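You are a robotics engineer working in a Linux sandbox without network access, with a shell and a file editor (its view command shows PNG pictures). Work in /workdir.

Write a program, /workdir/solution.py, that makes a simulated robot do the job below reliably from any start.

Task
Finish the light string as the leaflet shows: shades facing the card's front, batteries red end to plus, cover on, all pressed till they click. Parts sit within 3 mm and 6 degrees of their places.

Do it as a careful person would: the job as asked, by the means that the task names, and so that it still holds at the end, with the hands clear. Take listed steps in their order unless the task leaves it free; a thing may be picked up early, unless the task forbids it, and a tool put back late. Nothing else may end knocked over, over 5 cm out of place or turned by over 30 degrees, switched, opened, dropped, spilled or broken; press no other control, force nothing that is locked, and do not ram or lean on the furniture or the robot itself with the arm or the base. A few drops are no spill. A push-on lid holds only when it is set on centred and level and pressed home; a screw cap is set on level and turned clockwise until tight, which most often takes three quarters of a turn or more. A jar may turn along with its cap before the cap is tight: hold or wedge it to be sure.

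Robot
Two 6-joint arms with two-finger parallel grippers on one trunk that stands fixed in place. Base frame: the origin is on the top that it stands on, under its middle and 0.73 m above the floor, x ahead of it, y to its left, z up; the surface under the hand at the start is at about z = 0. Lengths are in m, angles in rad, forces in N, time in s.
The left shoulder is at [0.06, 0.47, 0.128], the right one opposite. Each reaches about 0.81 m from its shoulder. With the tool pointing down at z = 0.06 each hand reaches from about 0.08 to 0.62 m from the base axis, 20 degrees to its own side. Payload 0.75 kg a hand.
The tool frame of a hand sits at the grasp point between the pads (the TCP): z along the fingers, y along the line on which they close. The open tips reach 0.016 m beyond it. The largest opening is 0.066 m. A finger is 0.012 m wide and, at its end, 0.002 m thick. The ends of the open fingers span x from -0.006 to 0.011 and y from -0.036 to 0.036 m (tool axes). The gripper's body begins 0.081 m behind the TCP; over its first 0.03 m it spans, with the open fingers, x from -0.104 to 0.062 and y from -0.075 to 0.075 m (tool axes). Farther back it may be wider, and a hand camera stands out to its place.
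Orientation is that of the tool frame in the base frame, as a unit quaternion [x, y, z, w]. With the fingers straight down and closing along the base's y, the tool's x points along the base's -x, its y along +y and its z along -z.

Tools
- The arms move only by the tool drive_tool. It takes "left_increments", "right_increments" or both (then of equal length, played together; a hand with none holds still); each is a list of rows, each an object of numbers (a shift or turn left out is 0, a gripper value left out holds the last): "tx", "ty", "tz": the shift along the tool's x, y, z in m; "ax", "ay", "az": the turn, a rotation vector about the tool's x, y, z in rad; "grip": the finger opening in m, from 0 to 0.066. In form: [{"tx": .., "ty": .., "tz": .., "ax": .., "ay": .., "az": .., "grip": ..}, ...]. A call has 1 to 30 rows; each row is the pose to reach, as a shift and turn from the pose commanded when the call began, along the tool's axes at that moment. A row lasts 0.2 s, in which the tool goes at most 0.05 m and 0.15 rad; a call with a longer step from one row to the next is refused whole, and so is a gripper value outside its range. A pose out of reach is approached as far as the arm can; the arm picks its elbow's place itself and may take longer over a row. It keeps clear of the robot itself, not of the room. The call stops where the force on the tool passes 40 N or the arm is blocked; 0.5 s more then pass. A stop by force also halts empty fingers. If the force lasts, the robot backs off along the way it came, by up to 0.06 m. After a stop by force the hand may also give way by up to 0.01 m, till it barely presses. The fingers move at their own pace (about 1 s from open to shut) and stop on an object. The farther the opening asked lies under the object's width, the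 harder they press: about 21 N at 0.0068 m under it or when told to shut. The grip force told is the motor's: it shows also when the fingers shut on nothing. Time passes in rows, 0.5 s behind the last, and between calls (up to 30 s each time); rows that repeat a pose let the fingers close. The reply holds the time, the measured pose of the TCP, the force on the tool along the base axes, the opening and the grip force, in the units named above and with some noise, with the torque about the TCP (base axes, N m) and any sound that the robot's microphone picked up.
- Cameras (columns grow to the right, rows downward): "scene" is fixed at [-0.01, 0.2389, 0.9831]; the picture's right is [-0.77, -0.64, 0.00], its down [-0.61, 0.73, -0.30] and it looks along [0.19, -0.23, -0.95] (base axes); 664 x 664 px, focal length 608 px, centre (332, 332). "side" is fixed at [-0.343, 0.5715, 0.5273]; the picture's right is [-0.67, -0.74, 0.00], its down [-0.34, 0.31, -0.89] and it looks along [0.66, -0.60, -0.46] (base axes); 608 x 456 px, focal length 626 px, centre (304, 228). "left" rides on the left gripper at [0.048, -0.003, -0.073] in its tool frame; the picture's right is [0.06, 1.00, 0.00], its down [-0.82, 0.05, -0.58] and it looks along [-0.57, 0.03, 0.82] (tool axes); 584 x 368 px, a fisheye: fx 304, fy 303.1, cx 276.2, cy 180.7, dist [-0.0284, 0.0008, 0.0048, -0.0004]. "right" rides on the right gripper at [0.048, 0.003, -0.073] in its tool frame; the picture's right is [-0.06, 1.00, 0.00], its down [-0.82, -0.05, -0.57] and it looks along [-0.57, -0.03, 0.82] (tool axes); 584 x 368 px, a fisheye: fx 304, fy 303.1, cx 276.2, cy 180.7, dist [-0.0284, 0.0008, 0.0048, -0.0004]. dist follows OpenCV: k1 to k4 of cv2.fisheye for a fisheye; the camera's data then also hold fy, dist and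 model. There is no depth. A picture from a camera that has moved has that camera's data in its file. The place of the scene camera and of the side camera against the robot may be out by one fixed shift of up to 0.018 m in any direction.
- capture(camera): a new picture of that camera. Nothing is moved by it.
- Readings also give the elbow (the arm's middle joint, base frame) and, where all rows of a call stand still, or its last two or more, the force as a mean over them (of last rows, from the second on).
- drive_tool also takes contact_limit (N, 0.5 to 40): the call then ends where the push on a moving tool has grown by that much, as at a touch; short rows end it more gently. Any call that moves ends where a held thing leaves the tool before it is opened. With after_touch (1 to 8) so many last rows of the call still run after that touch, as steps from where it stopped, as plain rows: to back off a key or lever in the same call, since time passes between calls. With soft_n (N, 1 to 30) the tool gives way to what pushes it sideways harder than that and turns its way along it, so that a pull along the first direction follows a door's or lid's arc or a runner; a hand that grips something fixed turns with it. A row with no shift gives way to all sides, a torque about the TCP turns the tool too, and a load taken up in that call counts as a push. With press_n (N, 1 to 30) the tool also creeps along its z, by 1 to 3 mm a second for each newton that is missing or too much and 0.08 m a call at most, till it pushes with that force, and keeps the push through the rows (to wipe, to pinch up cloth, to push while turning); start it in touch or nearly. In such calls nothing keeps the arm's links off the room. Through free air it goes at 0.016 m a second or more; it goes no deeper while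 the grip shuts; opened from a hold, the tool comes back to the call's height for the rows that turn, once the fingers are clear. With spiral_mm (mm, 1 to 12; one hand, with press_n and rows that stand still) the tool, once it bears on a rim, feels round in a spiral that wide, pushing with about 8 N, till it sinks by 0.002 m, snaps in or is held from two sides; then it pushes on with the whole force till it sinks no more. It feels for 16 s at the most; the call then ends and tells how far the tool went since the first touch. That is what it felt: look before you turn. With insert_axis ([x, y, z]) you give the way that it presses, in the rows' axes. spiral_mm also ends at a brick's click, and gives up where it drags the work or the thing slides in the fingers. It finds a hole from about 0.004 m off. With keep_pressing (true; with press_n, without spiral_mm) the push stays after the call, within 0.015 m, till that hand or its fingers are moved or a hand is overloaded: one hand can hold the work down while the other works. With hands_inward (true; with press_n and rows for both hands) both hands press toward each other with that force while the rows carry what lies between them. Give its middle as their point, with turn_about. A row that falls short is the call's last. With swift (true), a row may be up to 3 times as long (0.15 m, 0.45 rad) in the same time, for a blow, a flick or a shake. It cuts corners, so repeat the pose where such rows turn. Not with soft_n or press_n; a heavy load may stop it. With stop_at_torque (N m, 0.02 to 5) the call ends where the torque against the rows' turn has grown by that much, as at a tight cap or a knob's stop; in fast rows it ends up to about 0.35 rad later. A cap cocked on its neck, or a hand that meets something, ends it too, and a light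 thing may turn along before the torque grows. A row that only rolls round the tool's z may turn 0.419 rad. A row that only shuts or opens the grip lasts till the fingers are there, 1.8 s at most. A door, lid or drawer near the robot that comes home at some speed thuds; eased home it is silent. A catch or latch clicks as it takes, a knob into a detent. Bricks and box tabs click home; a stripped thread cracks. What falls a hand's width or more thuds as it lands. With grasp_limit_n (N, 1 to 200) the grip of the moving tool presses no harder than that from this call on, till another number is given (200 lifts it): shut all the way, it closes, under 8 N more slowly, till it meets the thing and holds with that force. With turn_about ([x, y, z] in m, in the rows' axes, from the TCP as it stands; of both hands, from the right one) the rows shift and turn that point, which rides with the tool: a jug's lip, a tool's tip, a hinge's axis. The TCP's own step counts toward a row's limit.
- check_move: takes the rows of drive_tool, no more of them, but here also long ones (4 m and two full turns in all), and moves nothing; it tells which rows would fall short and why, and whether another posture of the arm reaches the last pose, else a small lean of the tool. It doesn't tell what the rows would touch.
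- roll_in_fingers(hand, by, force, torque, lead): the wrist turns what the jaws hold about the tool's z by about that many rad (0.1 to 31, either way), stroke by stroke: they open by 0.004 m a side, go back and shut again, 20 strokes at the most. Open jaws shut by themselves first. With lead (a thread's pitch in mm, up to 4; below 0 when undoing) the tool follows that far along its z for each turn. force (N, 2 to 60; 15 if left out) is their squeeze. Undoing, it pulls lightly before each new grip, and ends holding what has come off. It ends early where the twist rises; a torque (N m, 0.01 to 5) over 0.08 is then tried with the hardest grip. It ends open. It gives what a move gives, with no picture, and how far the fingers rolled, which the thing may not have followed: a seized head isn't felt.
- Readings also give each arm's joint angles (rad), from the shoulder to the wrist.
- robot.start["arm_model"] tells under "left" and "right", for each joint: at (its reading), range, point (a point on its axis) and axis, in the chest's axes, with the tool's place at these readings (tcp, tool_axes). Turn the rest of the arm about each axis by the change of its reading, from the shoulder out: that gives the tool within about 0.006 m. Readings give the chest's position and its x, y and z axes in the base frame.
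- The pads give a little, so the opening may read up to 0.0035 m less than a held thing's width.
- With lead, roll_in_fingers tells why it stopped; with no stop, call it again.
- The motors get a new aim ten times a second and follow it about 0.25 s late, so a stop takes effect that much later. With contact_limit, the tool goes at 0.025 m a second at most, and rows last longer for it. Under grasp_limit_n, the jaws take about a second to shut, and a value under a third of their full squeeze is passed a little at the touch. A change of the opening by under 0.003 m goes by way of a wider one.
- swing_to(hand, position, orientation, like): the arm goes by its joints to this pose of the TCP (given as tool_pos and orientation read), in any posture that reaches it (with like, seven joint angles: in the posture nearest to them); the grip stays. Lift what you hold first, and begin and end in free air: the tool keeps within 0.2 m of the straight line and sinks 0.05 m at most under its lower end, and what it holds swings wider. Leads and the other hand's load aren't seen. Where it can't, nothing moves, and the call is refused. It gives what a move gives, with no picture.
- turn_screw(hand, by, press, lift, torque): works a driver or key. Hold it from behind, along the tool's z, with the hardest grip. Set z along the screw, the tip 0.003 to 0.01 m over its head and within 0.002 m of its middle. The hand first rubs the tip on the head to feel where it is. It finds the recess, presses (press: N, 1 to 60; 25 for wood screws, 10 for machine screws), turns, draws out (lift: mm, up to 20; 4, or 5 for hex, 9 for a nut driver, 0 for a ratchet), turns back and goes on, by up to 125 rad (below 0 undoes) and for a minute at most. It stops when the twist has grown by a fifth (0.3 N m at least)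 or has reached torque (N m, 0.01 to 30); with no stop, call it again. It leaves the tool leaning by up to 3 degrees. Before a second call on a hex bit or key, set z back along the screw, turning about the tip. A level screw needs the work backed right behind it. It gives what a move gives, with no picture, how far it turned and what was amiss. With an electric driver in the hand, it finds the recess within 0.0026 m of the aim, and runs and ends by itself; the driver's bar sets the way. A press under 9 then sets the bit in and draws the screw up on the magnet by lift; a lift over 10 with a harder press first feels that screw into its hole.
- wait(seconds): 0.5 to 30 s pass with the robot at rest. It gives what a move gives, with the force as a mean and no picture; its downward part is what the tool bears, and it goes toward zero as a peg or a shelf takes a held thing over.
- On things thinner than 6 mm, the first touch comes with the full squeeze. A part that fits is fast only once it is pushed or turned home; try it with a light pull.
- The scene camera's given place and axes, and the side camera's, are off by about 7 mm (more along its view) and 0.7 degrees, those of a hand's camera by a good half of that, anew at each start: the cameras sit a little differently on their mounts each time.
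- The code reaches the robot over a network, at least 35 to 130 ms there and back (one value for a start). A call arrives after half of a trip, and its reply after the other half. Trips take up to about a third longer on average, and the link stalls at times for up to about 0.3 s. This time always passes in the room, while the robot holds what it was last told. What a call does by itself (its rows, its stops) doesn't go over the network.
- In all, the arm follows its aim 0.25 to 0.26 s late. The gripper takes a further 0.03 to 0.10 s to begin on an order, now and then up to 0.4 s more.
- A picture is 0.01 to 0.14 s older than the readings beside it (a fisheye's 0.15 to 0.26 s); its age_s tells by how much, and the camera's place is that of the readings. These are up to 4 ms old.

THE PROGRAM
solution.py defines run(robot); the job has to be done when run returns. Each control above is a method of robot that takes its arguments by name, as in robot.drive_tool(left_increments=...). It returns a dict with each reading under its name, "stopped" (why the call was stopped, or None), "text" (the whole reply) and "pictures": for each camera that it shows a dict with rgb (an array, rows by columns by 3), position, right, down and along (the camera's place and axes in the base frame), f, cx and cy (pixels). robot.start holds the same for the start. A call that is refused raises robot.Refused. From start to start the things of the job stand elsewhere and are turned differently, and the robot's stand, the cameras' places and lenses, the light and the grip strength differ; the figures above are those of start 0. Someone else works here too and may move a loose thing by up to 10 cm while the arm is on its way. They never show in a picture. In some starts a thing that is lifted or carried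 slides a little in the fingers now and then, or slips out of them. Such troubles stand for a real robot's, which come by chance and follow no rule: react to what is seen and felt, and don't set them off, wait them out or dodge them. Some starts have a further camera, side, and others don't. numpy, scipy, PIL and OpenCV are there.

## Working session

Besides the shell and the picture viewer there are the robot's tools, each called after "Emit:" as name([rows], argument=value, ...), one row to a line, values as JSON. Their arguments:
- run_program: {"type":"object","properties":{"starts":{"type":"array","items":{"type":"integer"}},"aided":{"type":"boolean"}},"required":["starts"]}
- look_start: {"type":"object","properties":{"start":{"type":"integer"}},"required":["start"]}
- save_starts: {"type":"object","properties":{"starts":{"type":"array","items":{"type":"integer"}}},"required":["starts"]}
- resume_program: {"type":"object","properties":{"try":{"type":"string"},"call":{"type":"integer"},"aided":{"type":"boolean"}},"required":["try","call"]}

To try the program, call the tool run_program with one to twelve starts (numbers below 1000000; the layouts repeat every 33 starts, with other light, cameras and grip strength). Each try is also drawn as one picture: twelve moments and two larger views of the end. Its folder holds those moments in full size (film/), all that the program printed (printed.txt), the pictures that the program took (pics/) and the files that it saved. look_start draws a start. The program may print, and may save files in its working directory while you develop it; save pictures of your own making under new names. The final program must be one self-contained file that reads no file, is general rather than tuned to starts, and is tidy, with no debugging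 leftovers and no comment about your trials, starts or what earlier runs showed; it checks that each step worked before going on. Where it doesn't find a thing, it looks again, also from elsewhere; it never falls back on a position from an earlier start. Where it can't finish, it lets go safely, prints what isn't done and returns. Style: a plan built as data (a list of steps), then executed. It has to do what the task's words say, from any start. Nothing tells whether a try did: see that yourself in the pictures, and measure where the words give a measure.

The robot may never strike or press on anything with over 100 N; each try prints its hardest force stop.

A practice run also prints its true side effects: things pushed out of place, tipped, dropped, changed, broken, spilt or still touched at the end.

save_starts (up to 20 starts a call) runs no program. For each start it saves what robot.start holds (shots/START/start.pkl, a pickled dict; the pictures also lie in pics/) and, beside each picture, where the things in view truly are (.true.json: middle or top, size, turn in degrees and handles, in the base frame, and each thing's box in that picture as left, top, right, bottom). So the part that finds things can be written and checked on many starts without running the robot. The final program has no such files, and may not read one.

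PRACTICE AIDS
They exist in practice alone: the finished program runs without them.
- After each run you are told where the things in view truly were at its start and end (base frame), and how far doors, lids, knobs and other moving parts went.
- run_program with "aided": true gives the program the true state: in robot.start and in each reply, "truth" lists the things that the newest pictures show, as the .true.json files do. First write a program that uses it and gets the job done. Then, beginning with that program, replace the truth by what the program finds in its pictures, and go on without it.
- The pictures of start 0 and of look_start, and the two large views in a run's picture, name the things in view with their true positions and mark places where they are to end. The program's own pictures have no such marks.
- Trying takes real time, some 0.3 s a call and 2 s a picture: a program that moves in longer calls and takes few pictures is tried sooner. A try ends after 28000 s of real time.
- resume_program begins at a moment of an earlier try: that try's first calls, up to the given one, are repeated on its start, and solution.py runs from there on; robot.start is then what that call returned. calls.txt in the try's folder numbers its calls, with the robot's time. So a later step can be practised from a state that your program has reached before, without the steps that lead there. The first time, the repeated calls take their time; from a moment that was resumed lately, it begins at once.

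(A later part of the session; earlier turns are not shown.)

Emit:
run_program(starts=[1], aided=true)

```text
start 1: the program ran to its end; ended at 124 s after 158 calls; force stops 0; side effects: none; picture: runs/009_start1/film.png
truly, at the start (base frame, m): pumpkin shade middle [0.146, 0.265, 0.02], turned -43.0 degrees; ghost shade middle [0.21, -0.197, 0.022], turned -134.0 degrees; cauldron shade middle [0.177, 0.36, 0.017], turned -145.0 degrees; pumpkin shade middle [0.307, -0.327, 0.02], turned -57.0 degrees; ghost shade middle [0.319, 0.349, 0.022], turned 9.0 degrees; cauldron shade middle [0.413, 0.227, 0.017], turned 30.0 degrees; battery middle [0.287, -0.237, 0.011], turned -90.0 degrees; battery middle [0.327, -0.237, 0.011], turned -90.0 degrees; battery cover middle [0.177, -0.312, 0.011], turned -90.0 degrees; light string card middle [0.275, 0.04, 0.024], turned -90.0 degrees; leaflet middle [0.541, -0.091, 0.133], turned -97.0 degrees; ball of twine middle [0.248, 0.487, 0.036], turned -96.0 degrees
truly, at the end (base frame, m): pumpkin shade middle [0.146, 0.265, 0.02], turned -43.0 degrees; ghost shade middle [0.21, -0.197, 0.022], turned -134.0 degrees; cauldron shade middle [0.177, 0.36, 0.017], turned -145.0 degrees; pumpkin shade middle [0.307, -0.327, 0.02], turned -57.0 degrees; ghost shade middle [0.319, 0.349, 0.022], turned 9.0 degrees; cauldron shade middle [0.413, 0.227, 0.017], turned 30.0 degrees; battery middle [0.291, -0.097, 0.023], turned -93.0 degrees; battery cover middle [0.276, -0.097, 0.034], turned -90.0 degrees; light string card middle [0.276, 0.041, 0.024], turned -90.0 degrees; ball of twine middle [0.248, 0.487, 0.036], turned -96.0 degrees; leaflet middle [0.541, -0.091, 0.133], turned -97.0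 degrees
of base, trunk or arm so far: 44 N', 'stops so far: 2']
   [137] ['hardest press of base, trunk or arm so far: 44 N', 'stops so far: 2']
   [138] ['hardest press of base, trunk or arm so far: 44 N', 'stops so far: 2']
   [139] ['hardest press of base, trunk or arm so far: 44 N', 'stops so far: 2']
   [140] ['hardest press of base, trunk or arm so far: 44 N', 'stops so far: 2']
[140] z 11 miss deg [0.32 0.4  0.  ] mm [-1.76  1.04 11.7 ] F [-0.4 -1.7  1.6] w 0.0093 20.1
   [141] ['hardest press of base, trunk or arm so far: 44 N', 'stops so far: 2']
[141] z 8 miss deg [0.4  0.31 0.16] mm [-1.66  1.24 11.41] F [ 0.3 -0.3  4.4] w 0.0093 20.3
   [142] ['hardest press of base, trunk or arm so far: 44 N', 'stops so far: 2']
[142] z 5 miss deg [ 0.56  0.3  -0.02] mm [-1.02  1.35 10.34] F [ 0.  -0.9  7.9] w 0.0094 19.8
   [143] ['hardest press of base, trunk or arm so far: 44 N', 'stops so far: 2']
[143] z 2 miss deg [ 0.56  0.3  -0.02] mm [-0.51  1.86  9.05] F [-1.9 -1.6 10.2] w 0.0094 19.9
   [144] ['hardest press of base, trunk or arm so far: 44 N', 'stops so far: 2']
[144] z -1 miss deg [0.8  0.2  0.03] mm [-0.38  1.76  7.19] F [-0.6 -1.5 11.4] w 0.0094 19.5
   [145] ['hardest press of base, trunk or arm so far: 44 N', 'stops so far: 2']
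[145] z -4 miss deg [0.88 0.12 0.02] mm [-0.27  1.77  5.4 ] F [-0.9 -2.3 14.1] w 0.0095 20.2
   [146] ['hardest press of base, trunk or arm so far: 44 N', 'stops so far: 2']
[146] z -7 miss deg [1.04 0.11 0.  ] mm [-0.44  1.68  4.03] F [-2.8 -2.2 16.4] w 0.0094 19.9
   [147] ['heard: snap, snap', 'hardest press of base, trunk or arm so far: 44 N', 'stops so far: 2']
[147] z -10 miss deg [ 1.04  0.1  -0.01] mm [-0.33  1.69  2.74] F [-3.3 -4.9 16.9] w 0.0094 20.3
   sight 74 [ 0.06 -0.05  0.08] [0.67 0.75 0.47]
   [149] ['hardest press of base, trunk or arm so far: 44 N', 'stops so far: 2']
   [150] ['hardest press of base, trunk or arm so far: 44 N', 'stops so far: 2']
   sight 347 [ 0.37  0.24 -0.08] [-1.19  0.47 -2.53]
   TRUTH [([0.261, -0.097, 0.022], -88.0, 4), ([0.291, -0.097, 0.023], -93.0, 8), ([0.276, -0.097, 0.034], -90.0, 0)]
   [153] ['hardest press of base, trunk or arm so far: 44 N', 'stops so far: 2']
   sight 217 [-0.12  0.17 -0.01] [0.55 2.23 1.18]
   [155] ['hardest press of base, trunk or arm so far: 44 N', 'stops so far: 2']
   sight 187 [ 0.08  0.07 -0.08] [-0.12  0.02 -0.35]
   [157] ['hardest press of base, trunk or arm so far: 44 N', 'stops so far: 2']
   sight 351 [-0.02  0.05 -0.34] [-0.25  0.2   0.4 ]
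```

```bash
cd /workdir; cut -c1-150 $(ls -d runs/*_start1 | tail -1)/printed.txt | grep -v sight | head -42
```

```text
fingers True [ 4.23 -0.57  0.9   0.75 -0.04  3.38]
fingers True [-14.47  -3.95   3.15  -1.62  -1.17   1.27]
[23] shut miss deg [0.14 0.66 0.47] mm [0.6  0.35 0.31] F [0.  0.6 0.2] w 0.0126 20.2
[45] z 18 miss deg [ 0.02 -0.14 -0.13] mm [-0.57 -0.48 17.98] F [-2.8 -5.2 -0.4] w 0.0126 19.8
[46] z 15 miss deg [ 0.02 -0.14 -0.14] mm [-0.05  0.23 16.09] F [-2.5 -3.   1.3] w 0.0126 20.5
[47] z 12 miss deg [ 0.02 -0.15 -0.15] mm [ 0.68  0.54 14.4 ] F [-3.6 -4.7  2.6] w 0.0126 20.0
[48] z 9 miss deg [-0.06 -0.22 -0.15] mm [ 1.17  0.53 13.98] F [-2.4 -5.3  4.9] w 0.0127 20.4
[49] z 6 miss deg [-0.23 -0.22 -0.16] mm [ 1.37  0.65 10.74] F [-3.  -5.2  6.2] w 0.0127 19.9
[50] z 3 miss deg [-0.15 -0.15 -0.17] mm [1.71 0.67 9.66] F [-2.5 -4.3  8.5] w 0.0127 20.1
[51] z 0 miss deg [ 0.17 -0.17 -0.19] mm [1.56 0.98 8.83] F [-3.4 -5.7 11.1] w 0.0127 19.8
[52] z -3 miss deg [ 0.4  -0.25 -0.38] mm [1.51 2.19 6.59] F [-4.6 -6.3 12.2] w 0.0133 20.0
[53] z -6 miss deg [ 0.48 -0.18 -0.31] mm [1.54 3.11 4.62] F [-4.4 -4.9 12. ] w 0.0133 20.2
[54] z -9 miss deg [ 0.8  -0.36 -0.26] mm [1.59 3.72 2.99] F [-4.  -5.1 15.6] w 0.0133 19.9
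[55] z -12 miss deg [ 0.72 -0.43 -0.26] mm [1.58 3.61 2.56] F [-5.1 -7.1 19.3] w 0.0132 20.1
[56] z -15 miss deg [ 0.88 -0.44 -0.27] mm [1.6  3.61 2.5 ] F [-6.2 -9.  22.4] w 0.0132 20.2
   TRUTH [([0.287, -0.237, 0.011], -90.0, 11), ([0.291, -0.097, 0.027], -95.0, 1), ([0.177, -0.312, 0.011], -90.0, 0)]
[72] shut miss deg [-0.2   0.83 -0.25] mm [-1.12  1.2   0.41] F [-5.8 -3.5  3.2] w 0.013 20.0
[90] z 18 miss deg [0.39 0.08 0.  ] mm [ 0.8   0.76 20.09] F [0.  0.3 0.8] w 0.013 19.9
[91] z 15 miss deg [ 0.22  0.08 -0.1 ] mm [ 0.47  1.5  16.18] F [0.4 0.3 1.3] w 0.013 20.6
[92] z 12 miss deg [ 0.22  0.08 -0.11] mm [ 0.47  1.52 13.68] F [0.3 0.8 2. ] w 0.013 20.2
[93] z 9 miss deg [ 0.29 -0.01 -0.12] mm [ 0.68  1.42 12.79] F [ 1.1 -0.7  5.7] w 0.013 20.1
[94] z 6 miss deg [ 0.05  0.06 -0.06] mm [0.66 0.77 8.54] F [ 0.5 -1.9  4.6] w 0.013 20.2
[95] z 3 miss deg [ 0.13 -0.02  0.01] mm [0.66 0.87 7.46] F [-1.1 -3.2  6.8] w 0.013 20.5
[96] z 0 miss deg [ 0.13 -0.03  0.  ] mm [0.67 0.88 6.16] F [-1.9 -2.9  9.7] w 0.013 20.2
[97] z -3 miss deg [ 0.37 -0.12 -0.01] mm [0.79 1.08 5.3 ] F [-0.8 -2.1 13.4] w 0.013 19.9
[98] z -6 miss deg [ 0.52 -0.28 -0.03] mm [0.6  1.99 2.84] F [-2.5 -4.2 14. ] w 0.0131 19.2
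[99] z -9 miss deg [ 0.6  -0.21 -0.04] mm [0.72 2.3  2.16] F [-2.7 -4.1 19. ] w 0.0127 20.4
[100] z -12 miss deg [ 0.68 -0.29 -0.05] mm [0.72 2.3  2.07] F [-2.7 -5.7 22. ] w 0.0127 20.0
   TRUTH [([0.26, -0.097, 0.027], -88.0, 14), ([0.29, -0.098, 0.027], -94.0, 4), ([0.177, -0.312, 0.011], -90.0, 0)]
   [106] ['the right upper arm leant on something, up to 44 N', 'hardest press of base, trunk or arm so far: 44 N', 'stops so far: 1', 'stopped in row
   [108] ['the right upper arm leant on something, up to 5 N', 'hardest press of base, trunk or arm so far: 44 N', 'stops so far: 1']
   [109] ['hardest press of base, trunk or arm so far: 44 N', 'stops so far: 1']
   [110] ['hardest press of base, trunk or arm so far: 44 N', 'stops so far: 1']
   [111] ['hardest press of base, trunk or arm so far: 44 N', 'stops so far: 1']
   [112] ['hardest press of base, trunk or arm so far: 44 N', 'stops so far: 1']
   [113] ['hardest press of base, trunk or arm so far: 44 N', 'stops so far: 1']
   [115] ['hardest press of base, trunk or arm so far: 44 N', 'stops so far: 1']
   [117] ['hardest press of base, trunk or arm so far: 44 N', 'stops so far: 1']
[117] shut miss deg [-0.55  0.22 -0.07] mm [-0.64 -0.63  0.44] F [-0.4  1.5  1.8] w 0.0094 20.2
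   [119] ['the right upper arm leant on something, up to 39 N', 'hardest press of base, trunk or arm so far: 44 N', 'stops so far: 2', 'stopped in row
   [121] ['the right upper arm leant on something, up to 9 N', 'hardest press of base, trunk or arm so far: 44 N', 'stops so far: 2']
   [123] ['hardest press of base, trunk or arm so far: 44 N', 'stops so far: 2']
```

```bash
cd /workdir; ls; cat src/a_geom.py src/b_view.py
```

```text
build.sh
card0.py
core.py
exp
explore_lib.py
pics
runs
shots
solution.py
src
start0
tmp
vis0.py
"""Assemble the light string: shades on their bulbs, batteries in the box, cover on top.

All places are kept in a world frame that is tied to the card and lies close to the base frame.
The hands' readings are corrected by what their cameras see of the card and of their own fingers.
"""
from dataclasses import dataclass, field

import cv2
import numpy as np
from scipy.optimize import least_squares
from scipy.spatial.transform import Rotation

UP = np.array([0.0, 0.0, 1.0])
DOWN = np.diag([-1.0, 1.0, -1.0])  # tool axes with the fingers down and the camera on the robot's side


class Trouble(Exception):
    """A step did not work out."""


# ---------------------------------------------------------------- geometry

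def turn(vector):
    return cv2.Rodrigues(np.asarray(vector, float))[0]


def rotvec(matrix):
    return Rotation.from_matrix(matrix).as_rotvec()


def wrap(angle, period=2 * np.pi):
    return (angle + period / 2) % period - period / 2


def unit(v):
    return v / (np.linalg.norm(v, axis=-1, keepdims=True) + 1e-12)


def heading(v):
    return np.arctan2(v[1], v[0])


def flat(angle):
    """Level unit vectors with these headings."""
    return np.stack([np.cos(angle), np.sin(angle), np.zeros_like(angle)], -1)


@dataclass
class Pose:
    R: np.ndarray
    p: np.ndarray

    def __matmul__(self, other):
        if isinstance(other, Pose):
            return Pose(self.R @ other.R, self.R @ other.p + self.p)
        return np.asarray(other) @ self.R.T + self.p

    def inv(self):
        return Pose(self.R.T, -self.R.T @ self.p)

    def shifted(self, by):
        return Pose(self.R, self.p + by)

    def nudged(self, x):
        """Turned by x[:3] about its own origin and shifted by x[3:], both in the outer frame's axes."""
        return Pose(turn(x[:3]) @ self.R, self.p + x[3:])

    def minus(self, other):
        return np.r_[rotvec(self.R @ other.R.T), self.p - other.p]

    @property
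    def yaw(self):
        return heading(self.R[:, 1]) - np.pi / 2


def upright(p, yaw=0.0):
    return Pose(turn(UP * yaw), np.array(p, float))


def hanging(p, yaw=0.0, pitch=0.0):
    """A tool pose with the fingers down; a positive pitch swings the wrist toward the camera's side."""
    return Pose(turn(UP * yaw) @ DOWN @ turn([0, -pitch, 0]), np.array(p, float))


# ---------------------------------------------------------------- pictures

class View:
    """A picture with its lens; pose is the camera's place, as given at first and then as corrected."""

    def __init__(self, picture):
        self.rgb = picture["rgb"].astype(np.float32)
        self.f = np.array([picture["f"], picture.get("fy", picture["f"])])
        self.c = np.array([picture["cx"], picture["cy"]])
        self.dist = np.array(picture["dist"]) if picture.get("model") == "fisheye" else None
        u, _, vt = np.linalg.svd(np.array([picture[k] for k in ("right", "down", "along")], float).T)
        self.given = self.pose = Pose(u @ vt, np.array(picture["position"], float))
        self.clear = np.ones(self.rgb.shape[:2], np.float32)  # 0 where the hand's own fingers are

    def bend(self, angle):
        a, k = angle * angle, self.dist
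        return 1 + a * (k[0] + a * (k[1] + a * (k[2] + a * k[3])))

    def pixels(self, points, pose=None):
        pose = pose or self.pose
        x = (np.asarray(points) - pose.p) @ pose.R
        if self.dist is None:
            return x[..., :2] / np.maximum(x[..., 2:], 1e-3) * self.f + self.c
        r = np.hypot(x[..., 0], x[..., 1]) + 1e-12
        angle = np.minimum(np.arctan2(r, x[..., 2]), 1.7)
        return x[..., :2] * (angle * self.bend(angle) / r)[..., None] * self.f + self.c

    def rays(self, pixels):
        m = (np.asarray(pixels, float) - self.c) / self.f
        if self.dist is None:
            return unit(np.concatenate([m, np.ones_like(m[..., :1])], -1)) @ self.pose.R.T
        angle = bent = np.linalg.norm(m, axis=-1, keepdims=True) + 1e-12
        for _ in range(5):
            angle = bent / self.bend(angle)
        return np.concatenate([m * np.sin(angle) / bent, np.cos(angle)], -1) @ self.pose.R.T

    def on_level(self, pixels, z):
        d = self.rays(pixels)
        return self.pose.p + d * (z - self.pose.p[2]) / np.minimum(d[..., 2:], -1e-3)

    def sample(self, pixels, image=None):
        at = np.asarray(pixels, np.float32)
        grid = at.reshape(at.shape[0], -1, 2)
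        out = cv2.remap(self.rgb if image is None else image, grid[..., 0], grid[..., 1], cv2.INTER_LINEAR)
        return out.reshape(at.shape[:-1] + out.shape[2:])

    def shows(self, pixels):
        return self.sample(pixels, self.clear) > 0.99

    def normals(self, points, tangents, outward, pose=None):
        """Pixels of edge points, and the edges' unit normals in the picture on the outward side."""
        u = self.pixels(points, pose)
        t = self.pixels(points + 1e-4 * tangents, pose) - u
        n = unit(np.stack([t[:, 1], -t[:, 0]], 1))
        side = (n * (self.pixels(points + 1e-4 * outward, pose) - u)).sum(1, keepdims=True)
        return u, np.where(side < 0, -n, n)

    def edges(self, u, n, reach, level, least, inside=None, outside=None):
        """Seeks along each normal for a fall of level(colour) between the colours inside and outside.

        Returns the places found and their weights, which are 0 where there is no such edge.
        """
        s = np.arange(-reach - 2.5, reach + 2.6, 0.5)
        at = u[:, None] + s[None, :, None] * n[:, None]
        colour = self.sample(at)
        v = level(colour)
        fall = np.zeros(v.shape[:2], np.float32)
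        step = v[:, :-4] - v[:, 4:]
        fall[:, 2:-2] = step if step.ndim == 2 else np.linalg.norm(step, axis=-1)
        clear = self.shows(at)
        ok = np.zeros(fall.shape, bool)
        ok[:, 5:-5] = clear[:, :-10] & clear[:, 10:] & (fall[:, 5:-5] >= np.maximum(fall[:, 4:-6], fall[:, 6:-4]))
        if inside:
            ok[:, 5:-5] &= inside(colour)[:, 1:-9]
        if outside:
            ok[:, 5:-5] &= outside(colour)[:, 10:]
        score = np.where(ok & (fall > least), np.minimum(fall, 4 * least) + 0.01 * fall, 0)
        j = (score * np.exp(-0.5 * (s / reach) ** 2)).argmax(1).clip(3, len(s) - 4)
        i = np.arange(len(j))
        near = np.arange(-3, 4)
        w = (fall[i[:, None], j[:, None] + near] - 0.5 * fall[i, j][:, None]).clip(0)
        offset = s[j] + 0.5 * (w @ near) / (w.sum(1) + 1e-9)
        return u + n * offset[:, None], (score[i, j] > 0).astype(float)


def refine(pose, residuals, prior, sigma, scale, rounds=5):
    """Robust Gauss-Newton on a pose; prior and sigma hold it where the residuals (pixels) say little.

    Returns the pose, the residuals there, and the information matrix of the residuals alone.
    """
    hold = 0.3 / np.asarray(sigma, float)
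    for _ in range(rounds):
        e = residuals(pose)
        J = np.stack([(residuals(pose.nudged(d)) - e) / 1e-5 for d in 1e-5 * np.eye(6)], 1)
        w = 1 / (1 + (e / scale) ** 2)
        info = J.T @ (J * w[:, None])
        pose = pose.nudged(-np.linalg.solve(info + np.diag(hold ** 2), J.T @ (w * e) + hold ** 2 * pose.minus(prior)))
    return pose, residuals(pose), info


def brightness(c):
    return c.max(-1)


def is_navy(c):
    r, g, b = np.moveaxis(c, -1, 0)
    return (b > 1.05 * g) & (r > 0.9 * g) & (b < 1.65 * g) & (r < 1.15 * b) & (b < 135) & (b > 20)


def is_orange(c):
    r, g, b = np.moveaxis(c, -1, 0)
    return (r > 1.55 * g) & (g > 1.1 * b) & (r > 60)


def is_white(c):
    r, g, b = np.moveaxis(c, -1, 0)
    return (r > 85) & (b > 0.7 * r) & (g > 0.8 * r) & (g < 1.15 * r)


def is_purple(c):
    r, g, b = np.moveaxis(c, -1, 0)
    return (b > 1.55 * g) & (r > 1.05 * g) & (b > 45)
```

```bash
cd /workdir; cat src/c_card.py src/d_arm.py
```

```text
# ---------------------------------------------------------------- the card

CARD_TOP = 0.010
CARD_FIELD = np.array([0.057, 0.187])  # half sizes of the dark field inside the orange border
RING_RADIUS = 0.017
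BULBS = np.array([[-0.022 * (-1) ** k, 0.160 - 0.046 * k, 0.0] for k in range(6)])  # x runs from the front back
RING_COLOURS = (is_orange, is_white, is_purple)


def card_edges():
    """Points on the rings' rims and the border, with tangents, normals toward the dark field and colour numbers."""
    round_ = flat(np.arange(48) * np.pi / 24)
    parts = [(bulb + RING_RADIUS * round_, round_, k % 3) for k, bulb in enumerate(BULBS)]
    for side in (-1, 1):
        for axis, count in ((0, 90), (1, 26)):
            points = np.zeros((count, 3))
            points[:, axis] = side * CARD_FIELD[axis]
            points[:, 1 - axis] = np.linspace(-1, 1, count) * (CARD_FIELD[1 - axis] - 0.005)
            parts.append((points, np.tile(-side * np.eye(3)[axis], (count, 1)), 0))
    points, outward = (np.vstack([part[i] for part in parts]) for i in (0, 1))
    return points, np.cross(UP, outward), outward, np.concatenate([[k] * len(p) for p, _, k in parts])


CARD_EDGES = card_edges()


def match_card(view, card, span, yaws, scales=(1.0,), cell=0.002):
    """The pose of the card near a guess, from a match of its colours in a view from straight above."""
    def grid(half):
        ticks = np.arange(-round(half / cell), round(half / cell) + 1) * cell
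        return np.stack(np.meshgrid(ticks, ticks, [0.0], indexing="ij"), -1)[:, :, 0]

    ground = grid(0.2 + span)
    at = view.pixels(card @ ground)
    colour = view.sample(at) * view.shows(at)[..., None]
    layers = np.dstack([test(colour) for test in RING_COLOURS + (is_navy,)]).astype(np.float32)
    best = (0.0, card, 1.0)
    for yaw in yaws:
        for scale in scales:
            x = grid(0.2) @ turn(UP * yaw) / scale
            inner = (abs(x[..., :2]) < CARD_FIELD).all(-1)
            rim = (abs(x[..., :2]) < CARD_FIELD + 0.012).all(-1) & ~inner
            pattern = (inner[..., None] * [-0.3, -0.3, -0.3, 0.1] + rim[..., None] * [0, 0, 0, -0.5])
            for k, bulb in enumerate(BULBS):
                d = np.linalg.norm(x - bulb, axis=-1)
                pattern[d < RING_RADIUS] = [0, 0, 0, -0.5]
                pattern[(d < RING_RADIUS) & (d > 0.010), k % 3] = 1
            response = cv2.matchTemplate(layers, pattern.astype(np.float32), cv2.TM_CCORR)
            _, score, _, (j, i) = cv2.minMaxLoc(response / scale ** 2)
            if score > best[0]:
                middle = (len(response) - 1) / 2
                best = (score, card @ upright([(i - middle) * cell, (j - middle) * cell, 0], yaw), scale)
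    return best[1:]


def track_card(view, card, sigma, reaches, hidden=()):
    """Fits the camera's pose to the card's edges. Returns it with the count of edge points and their information."""
    points, tangents, outward, colours = CARD_EDGES
    use = ~np.isin(np.arange(len(points)) // 48, hidden)
    points, tangents, outward, colours = card @ points[use], tangents[use] @ card.R.T, outward[use] @ card.R.T, colours[use]
    rows = np.arange(len(points))
    pose = view.pose
    for reach in reaches:
        u, n = view.normals(points, tangents, outward, pose)
        found, w = view.edges(u, n, reach, brightness, 12, outside=is_navy,
                              inside=lambda c: np.stack([test(c) for test in RING_COLOURS])[colours, rows])
        seen = w > 0
        pose, e, info = refine(pose, lambda at: ((view.pixels(points[seen], at) - found[seen]) * n[seen]).sum(1),
                               view.pose, sigma, reach / 5, 3)
    return pose, int((abs(e) < 0.7).sum()), info


# ---------------------------------------------------------------- the arms

JOINTS = [0, 1, 3, 4, 5, 6]
PLAY = np.array([4.5, 9.5, 7.5, 3.0, 1.5, 4.0]) * 1e-3  # rad by which a joint's friction holds it behind its aim
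ERROR_SIZES = np.array([0.008, 0.008, 0.008, 0.025, 0.025, 0.04]  # the joints' zeros
                       + [0.006] * 2  # sag of shoulder and elbow
                       + [0.006, 0.006, 0.01] + [0.006] * 3  # turn and shift of the arm's foot
                       + [0.008] * 2 + [0.0015] * 2)  # tilt and shift of the fingers on the wrist
OPEN = 0.066
PAD_X, TIP_Z = 0.0032, 0.0168  # the middle of the fingertips in the tool frame
FINGER_TIP = np.array([[0.0081, 0.0, TIP_Z], [-0.0016, 0.0, TIP_Z], [0.0081, 0.0021, TIP_Z]])
FINGER_EDGES = (  # start, direction, outward side, stretch and count for the outline's straight edges
    (FINGER_TIP[0], [-1, 0, 0], [0, 0, 1], (0.0012, 0.0085), 6),
    (FINGER_TIP[1], [-0.168, 0, -1], [-1, 0, 0], (0.002, 0.045), 14),
    (FINGER_TIP[2], [0.238, 0.305, -1], [0, 1, 0.3], (0.002, 0.020), 14))


def finger_edges(width):
    points, tangents, outward = [], [], []
    for mirror in ([1, -1, 1], [1, 1, 1]):
        for start, way, out, stretch, count in FINGER_EDGES:
            points.append((start + [0, width / 2, 0] + np.linspace(*stretch, count)[:, None] * way) * mirror)
            tangents.append(np.tile(np.multiply(way, mirror), (count, 1)))
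            outward.append(np.tile(np.multiply(out, mirror), (count, 1)))
    return np.vstack(points), np.vstack(tangents), np.vstack(outward)


class Arm:
    """One arm: its kinematics, its aim, and the estimate of where it truly is for what it reads."""

    def __init__(self, robot, name):
        self.robot, self.name = robot, name
        self.model = robot.start["arm_model"][name]
        self.chest = np.array(robot.start["chest position"])
        self.shoulder = self.chest + self.model["point"][1]
        self.limits = np.array(self.model["range"])[JOINTS]
        self.note(robot.start)
        self.aim, self.bias = self.q.copy(), np.zeros(6)
        self.lens = self.nominal = self.read.inv() @ View(robot.start["pictures"][name]).given
        self.errors, self.sightings = np.zeros(len(ERROR_SIZES)), []

    # kinematics of the readings

    def chain(self, q):
        """The tool's pose for these joint readings, and the joints' axes and places."""
        moved, axes, places = Pose(np.eye(3), self.chest), [], []
        for j, angle in zip(JOINTS, q):
            axis, point = unit(np.array(self.model["axis"][j])), np.array(self.model["point"][j])
            axes.append(moved.R @ axis)
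            places.append(moved @ point)
            R = turn(axis * (angle - self.model["at"][j]))
            moved = moved @ Pose(R, point - R @ point)
        u, _, vt = np.linalg.svd(np.array(self.model["tool_axes"]).T)
        return moved @ Pose(u @ vt, np.array(self.model["tcp"])), np.array(axes), np.array(places)

    def jacobian(self, q):
        pose, axes, places = self.chain(q)
        return pose, np.vstack([axes.T, np.cross(axes, pose.p - places).T])

    def solve(self, pose, q=None):
        """Joint readings for a read pose with the elbow up, or None if it is out of reach."""
        if q is None:
            bearing = heading(pose.p - self.shoulder)
            side = self.model["axis"][0][2]
            q = np.array([side * bearing, 0.0, 1.6, 0.0, 1.5, side * wrap(bearing - pose.yaw)])
        for _ in range(30):
            now, J = self.jacobian(q)
            miss = pose.minus(now)
            if abs(miss).max() < 1e-6:
                return q
            step = np.linalg.solve(J.T @ J + 1e-6 * np.eye(6), J.T @ miss)
            q = q + step / max(1, abs(step).max() / 0.4)
        return None

    def note(self, reply):
        self.reply = reply
        self.read = Pose(Rotation.from_quat(reply[self.name + "_orientation"]).as_matrix(),
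                         np.array(reply[self.name + "_tool_pos"]))
        rough = np.array(reply[self.name + "_joint angles"])[JOINTS]
        exact = self.solve(self.read, rough)
        self.q = rough if exact is None else exact
        self.width = reply[self.name + "_gripper_width"]
        self.force = np.array(reply[self.name + "_force"])

    # from readings to the truth

    def error_terms(self, q):
        """The true tool's turn and shift for each unit of the errors listed in ERROR_SIZES."""
        pose, J = self.jacobian(q)
        sag = J[:, 1:3] * J[5, 1:3] / 0.3
        base = np.eye(6)
        base[3:, :3] = np.cross(np.eye(3), pose.p - self.shoulder).T
        return np.hstack([J, sag, base, np.kron(np.eye(2), pose.R[:, :2])])

    def true(self, read=None, q=None):
        read, q = (self.read, self.q) if read is None else (read, q)
        return read.nudged(self.error_terms(q) @ self.errors)

    def joints_for(self, pose):
        """The joint readings at which the tool truly is at this pose, or None."""
        q = self.solve(pose)
        for _ in range(2):
            if q is not None:
                off = self.error_terms(q) @ self.errors
                q = self.solve(Pose(turn(-off[:3]) @ pose.R, pose.p - off[3:]), q)
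        inside = q is not None and (q > self.limits[:, 0] + 0.03).all() and (q < self.limits[:, 1] - 0.03).all()
        return q if inside else None

    def learn(self, read, q, seen, info):
        """Takes in that the tool was seen at one pose while it read another; nearby sightings count most."""
        self.sightings.append((q, self.error_terms(q), seen.minus(read), np.linalg.inv(info + np.eye(6))))
        normal, right = np.diag(1 / ERROR_SIZES ** 2), np.zeros(len(ERROR_SIZES))
        for age, (_, terms, off, spread) in enumerate(reversed(self.sightings[-40:])):
            scatter = np.array([0.003] * 3 + [0.0007] * 3) * (0.3 if age == 0 else 1)
            weight = np.linalg.inv(spread + np.diag(scatter ** 2))
            normal += terms.T @ weight @ terms
            right += terms.T @ weight @ off
        self.errors = np.linalg.solve(normal, right)

    def find_fingers(self, view):
        """Finds the camera's true place on the hand from the outline of the open fingers."""
        view.clear[:] = 1
        points, tangents, outward = finger_edges(self.width)
        _, n = view.normals(points, tangents, outward, self.nominal)
        shifts = np.stack(np.meshgrid(*[np.arange(-0.014, 0.0141, 0.001)] * 3), -1).reshape(-1, 3)
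        u = view.pixels(points - shifts[:, None], self.nominal)
        shade = cv2.GaussianBlur(np.log(brightness(view.rgb) + 15), (0, 0), 1.2)
        contrast = (view.sample(u + 2.5 * n, shade) - view.sample(u - 2.5 * n, shade)).clip(-0.3, 0.7).mean(1)
        lens = self.nominal.shifted(shifts[contrast.argmax()])
        for reach in (5, 3, 2):
            u, n = view.normals(points, tangents, outward, lens)
            found, w = view.edges(u, n, reach, lambda c: -brightness(c), 15)
            lens, e, _ = refine(lens, lambda at: w * ((view.pixels(points, at) - found) * n).sum(1),
                                self.nominal, [0.003] * 3 + [0.01] * 3, reach / 4)
        if (w * (abs(e) < 0.7)).mean() < 0.75:
            return False
        self.lens = lens
        return True

    def finger_mask(self, view):
        """1 where the picture is clear of the fingers."""
        mask = np.ones(view.rgb.shape[:2], np.uint8)
        s = np.linspace(0, 1, 12)[:, None]
        outline = np.array([FINGER_TIP[1] + [-0.0126, 0, -0.075], FINGER_TIP[1], FINGER_TIP[0], FINGER_TIP[2],
                            FINGER_TIP[2] + [0.0095, 0.0122, -0.04], [0.02, 0.06, -0.03], [-0.03, 0.06, -0.07]])
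        outline = np.vstack([a + s * (b - a) for a, b in zip(outline, np.roll(outline, -1, 0))])
        for mirror in ([1, -1, 1], [1, 1, 1]):
            u = view.pixels((outline + [0, self.width / 2, 0]) * mirror, self.lens)
            cv2.fillPoly(mask, [u.round().astype(np.int32)], 0)
        return cv2.erode(mask, np.ones((3, 3), np.uint8)).astype(np.float32)

    def look(self):
        view = View(self.robot.capture(camera=self.name)["pictures"][self.name])
        view.clear = self.finger_mask(view)
        view.read = view.given @ self.nominal.inv()
        q = self.solve(view.read, self.q)
        view.q = self.q if q is None else q
        view.pose = self.true(view.read, view.q) @ self.lens
        return view

    # motion

    def rows(self, poses, grip=None):
        """Rows that lead through these read poses."""
        back, rows = self.chain(self.aim)[0].inv(), []
        for pose in poses:
            step = back @ pose
            rows.append(dict(zip(("tx", "ty", "tz", "ax", "ay", "az"), map(float, np.r_[step.p, rotvec(step.R)]))))
            if grip is not None:
                rows[-1]["grip"] = float(grip)
        return rows

    def drive(self, aims, grip=None, **options):
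        """Plays joint aims, one a row. Returns why the call stopped, if it did."""
        before = self.q
        reply = self.robot.drive_tool(**{self.name + "_increments": self.rows([self.chain(a)[0] for a in aims], grip)},
                                      **options)
        self.note(reply)
        moved = self.q - before
        if reply["stopped"] or "out of reach" in reply["text"] or "press_n" in options:
            self.aim, self.bias = self.q + PLAY * np.sign(moved), np.zeros(6)
        else:
            self.aim = np.array(aims[-1])
            lag = self.aim - self.q
            self.bias = np.where(abs(moved) > 0.004, lag - PLAY * np.sign(moved),
                                 np.clip(self.bias, lag - 1.5 * PLAY, lag + 1.5 * PLAY))
        return reply["stopped"]

    def lead(self, q, start=None):
        """The aim that brings the joints to rest at q, past their friction."""
        way = q - (self.q if start is None else start)
        return q + self.bias + PLAY * np.clip(way / 0.001, -1, 1)

    def path(self, goal, pace):
        """Joint readings along a straight line of the tool, which turns the way its wrist allows."""
        a, b = self.chain(self.q)[0], self.chain(goal)[0]
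        side = self.model["axis"][0][2]
        swing = side * ((goal[0] - goal[5]) - (self.q[0] - self.q[5]))
        tilt = rotvec(turn(-UP * swing) @ b.R @ a.R.T)
        count = int(np.ceil(max(np.linalg.norm(b.p - a.p) / pace, (abs(swing) + np.linalg.norm(tilt)) / 0.125, 1)))
        path = [self.q]
        for s in np.arange(1, count + 1) / count:
            q = self.solve(Pose(turn(UP * swing * s) @ turn(tilt * s) @ a.R, a.p + s * (b.p - a.p)), path[-1])
            if q is None:
                raise Trouble(f"the {self.name} hand has no straight way there")
            path.append(q)
        return path

    def go(self, pose, grip=None, pace=0.035, tolerance=None, **options):
        """Moves the true tool straight to a pose; with a tolerance (m), corrects until it rests that near."""
        goal = self.joints_for(pose)
        if goal is None:
            raise Trouble(f"the {self.name} hand does not reach {np.round(pose.p, 3)}")
        path = self.path(goal, pace)
        for first in range(0, len(path) - 1, 20):
            part = path[first:first + 21]
            stopped = self.drive([self.lead(b, a) for a, b in zip(part, part[1:])], grip, **options)
            if stopped:
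                return stopped
        return self.settle(goal, tolerance) if tolerance else None

    def settle(self, goal, tolerance, tries=8):
        """Corrects the fingertips' place, leaving stiff joints alone where the wrist can make up for them."""
        for _ in range(tries):
            J = self.jacobian(self.q)[1]
            J[3:] += np.cross(J[:3].T, self.read.R[:, 2] * TIP_Z).T
            weights = np.array([0.04, 0.04, 0.08, 1, 1, 0.5]) / tolerance
            A, miss = J * weights[:, None], weights * (J @ (goal - self.q))
            if np.linalg.norm(miss) < 1:
                break
            for free in ([4], [0, 4, 5], [0, 2, 4, 5], [0, 1, 4, 5], [0, 1, 2, 4, 5], range(6)):
                step = np.zeros(6)
                step[free] = np.linalg.lstsq(A[:, free], miss, rcond=None)[0]
                if np.linalg.norm(A @ step - miss) < 0.6:
                    break
            stopped = self.drive([np.where(step != 0, self.lead(self.q + step), self.aim)])
            if stopped:
                return stopped
        return None

    def grip(self, width, **options):
        self.drive([self.aim], width, **options)
```

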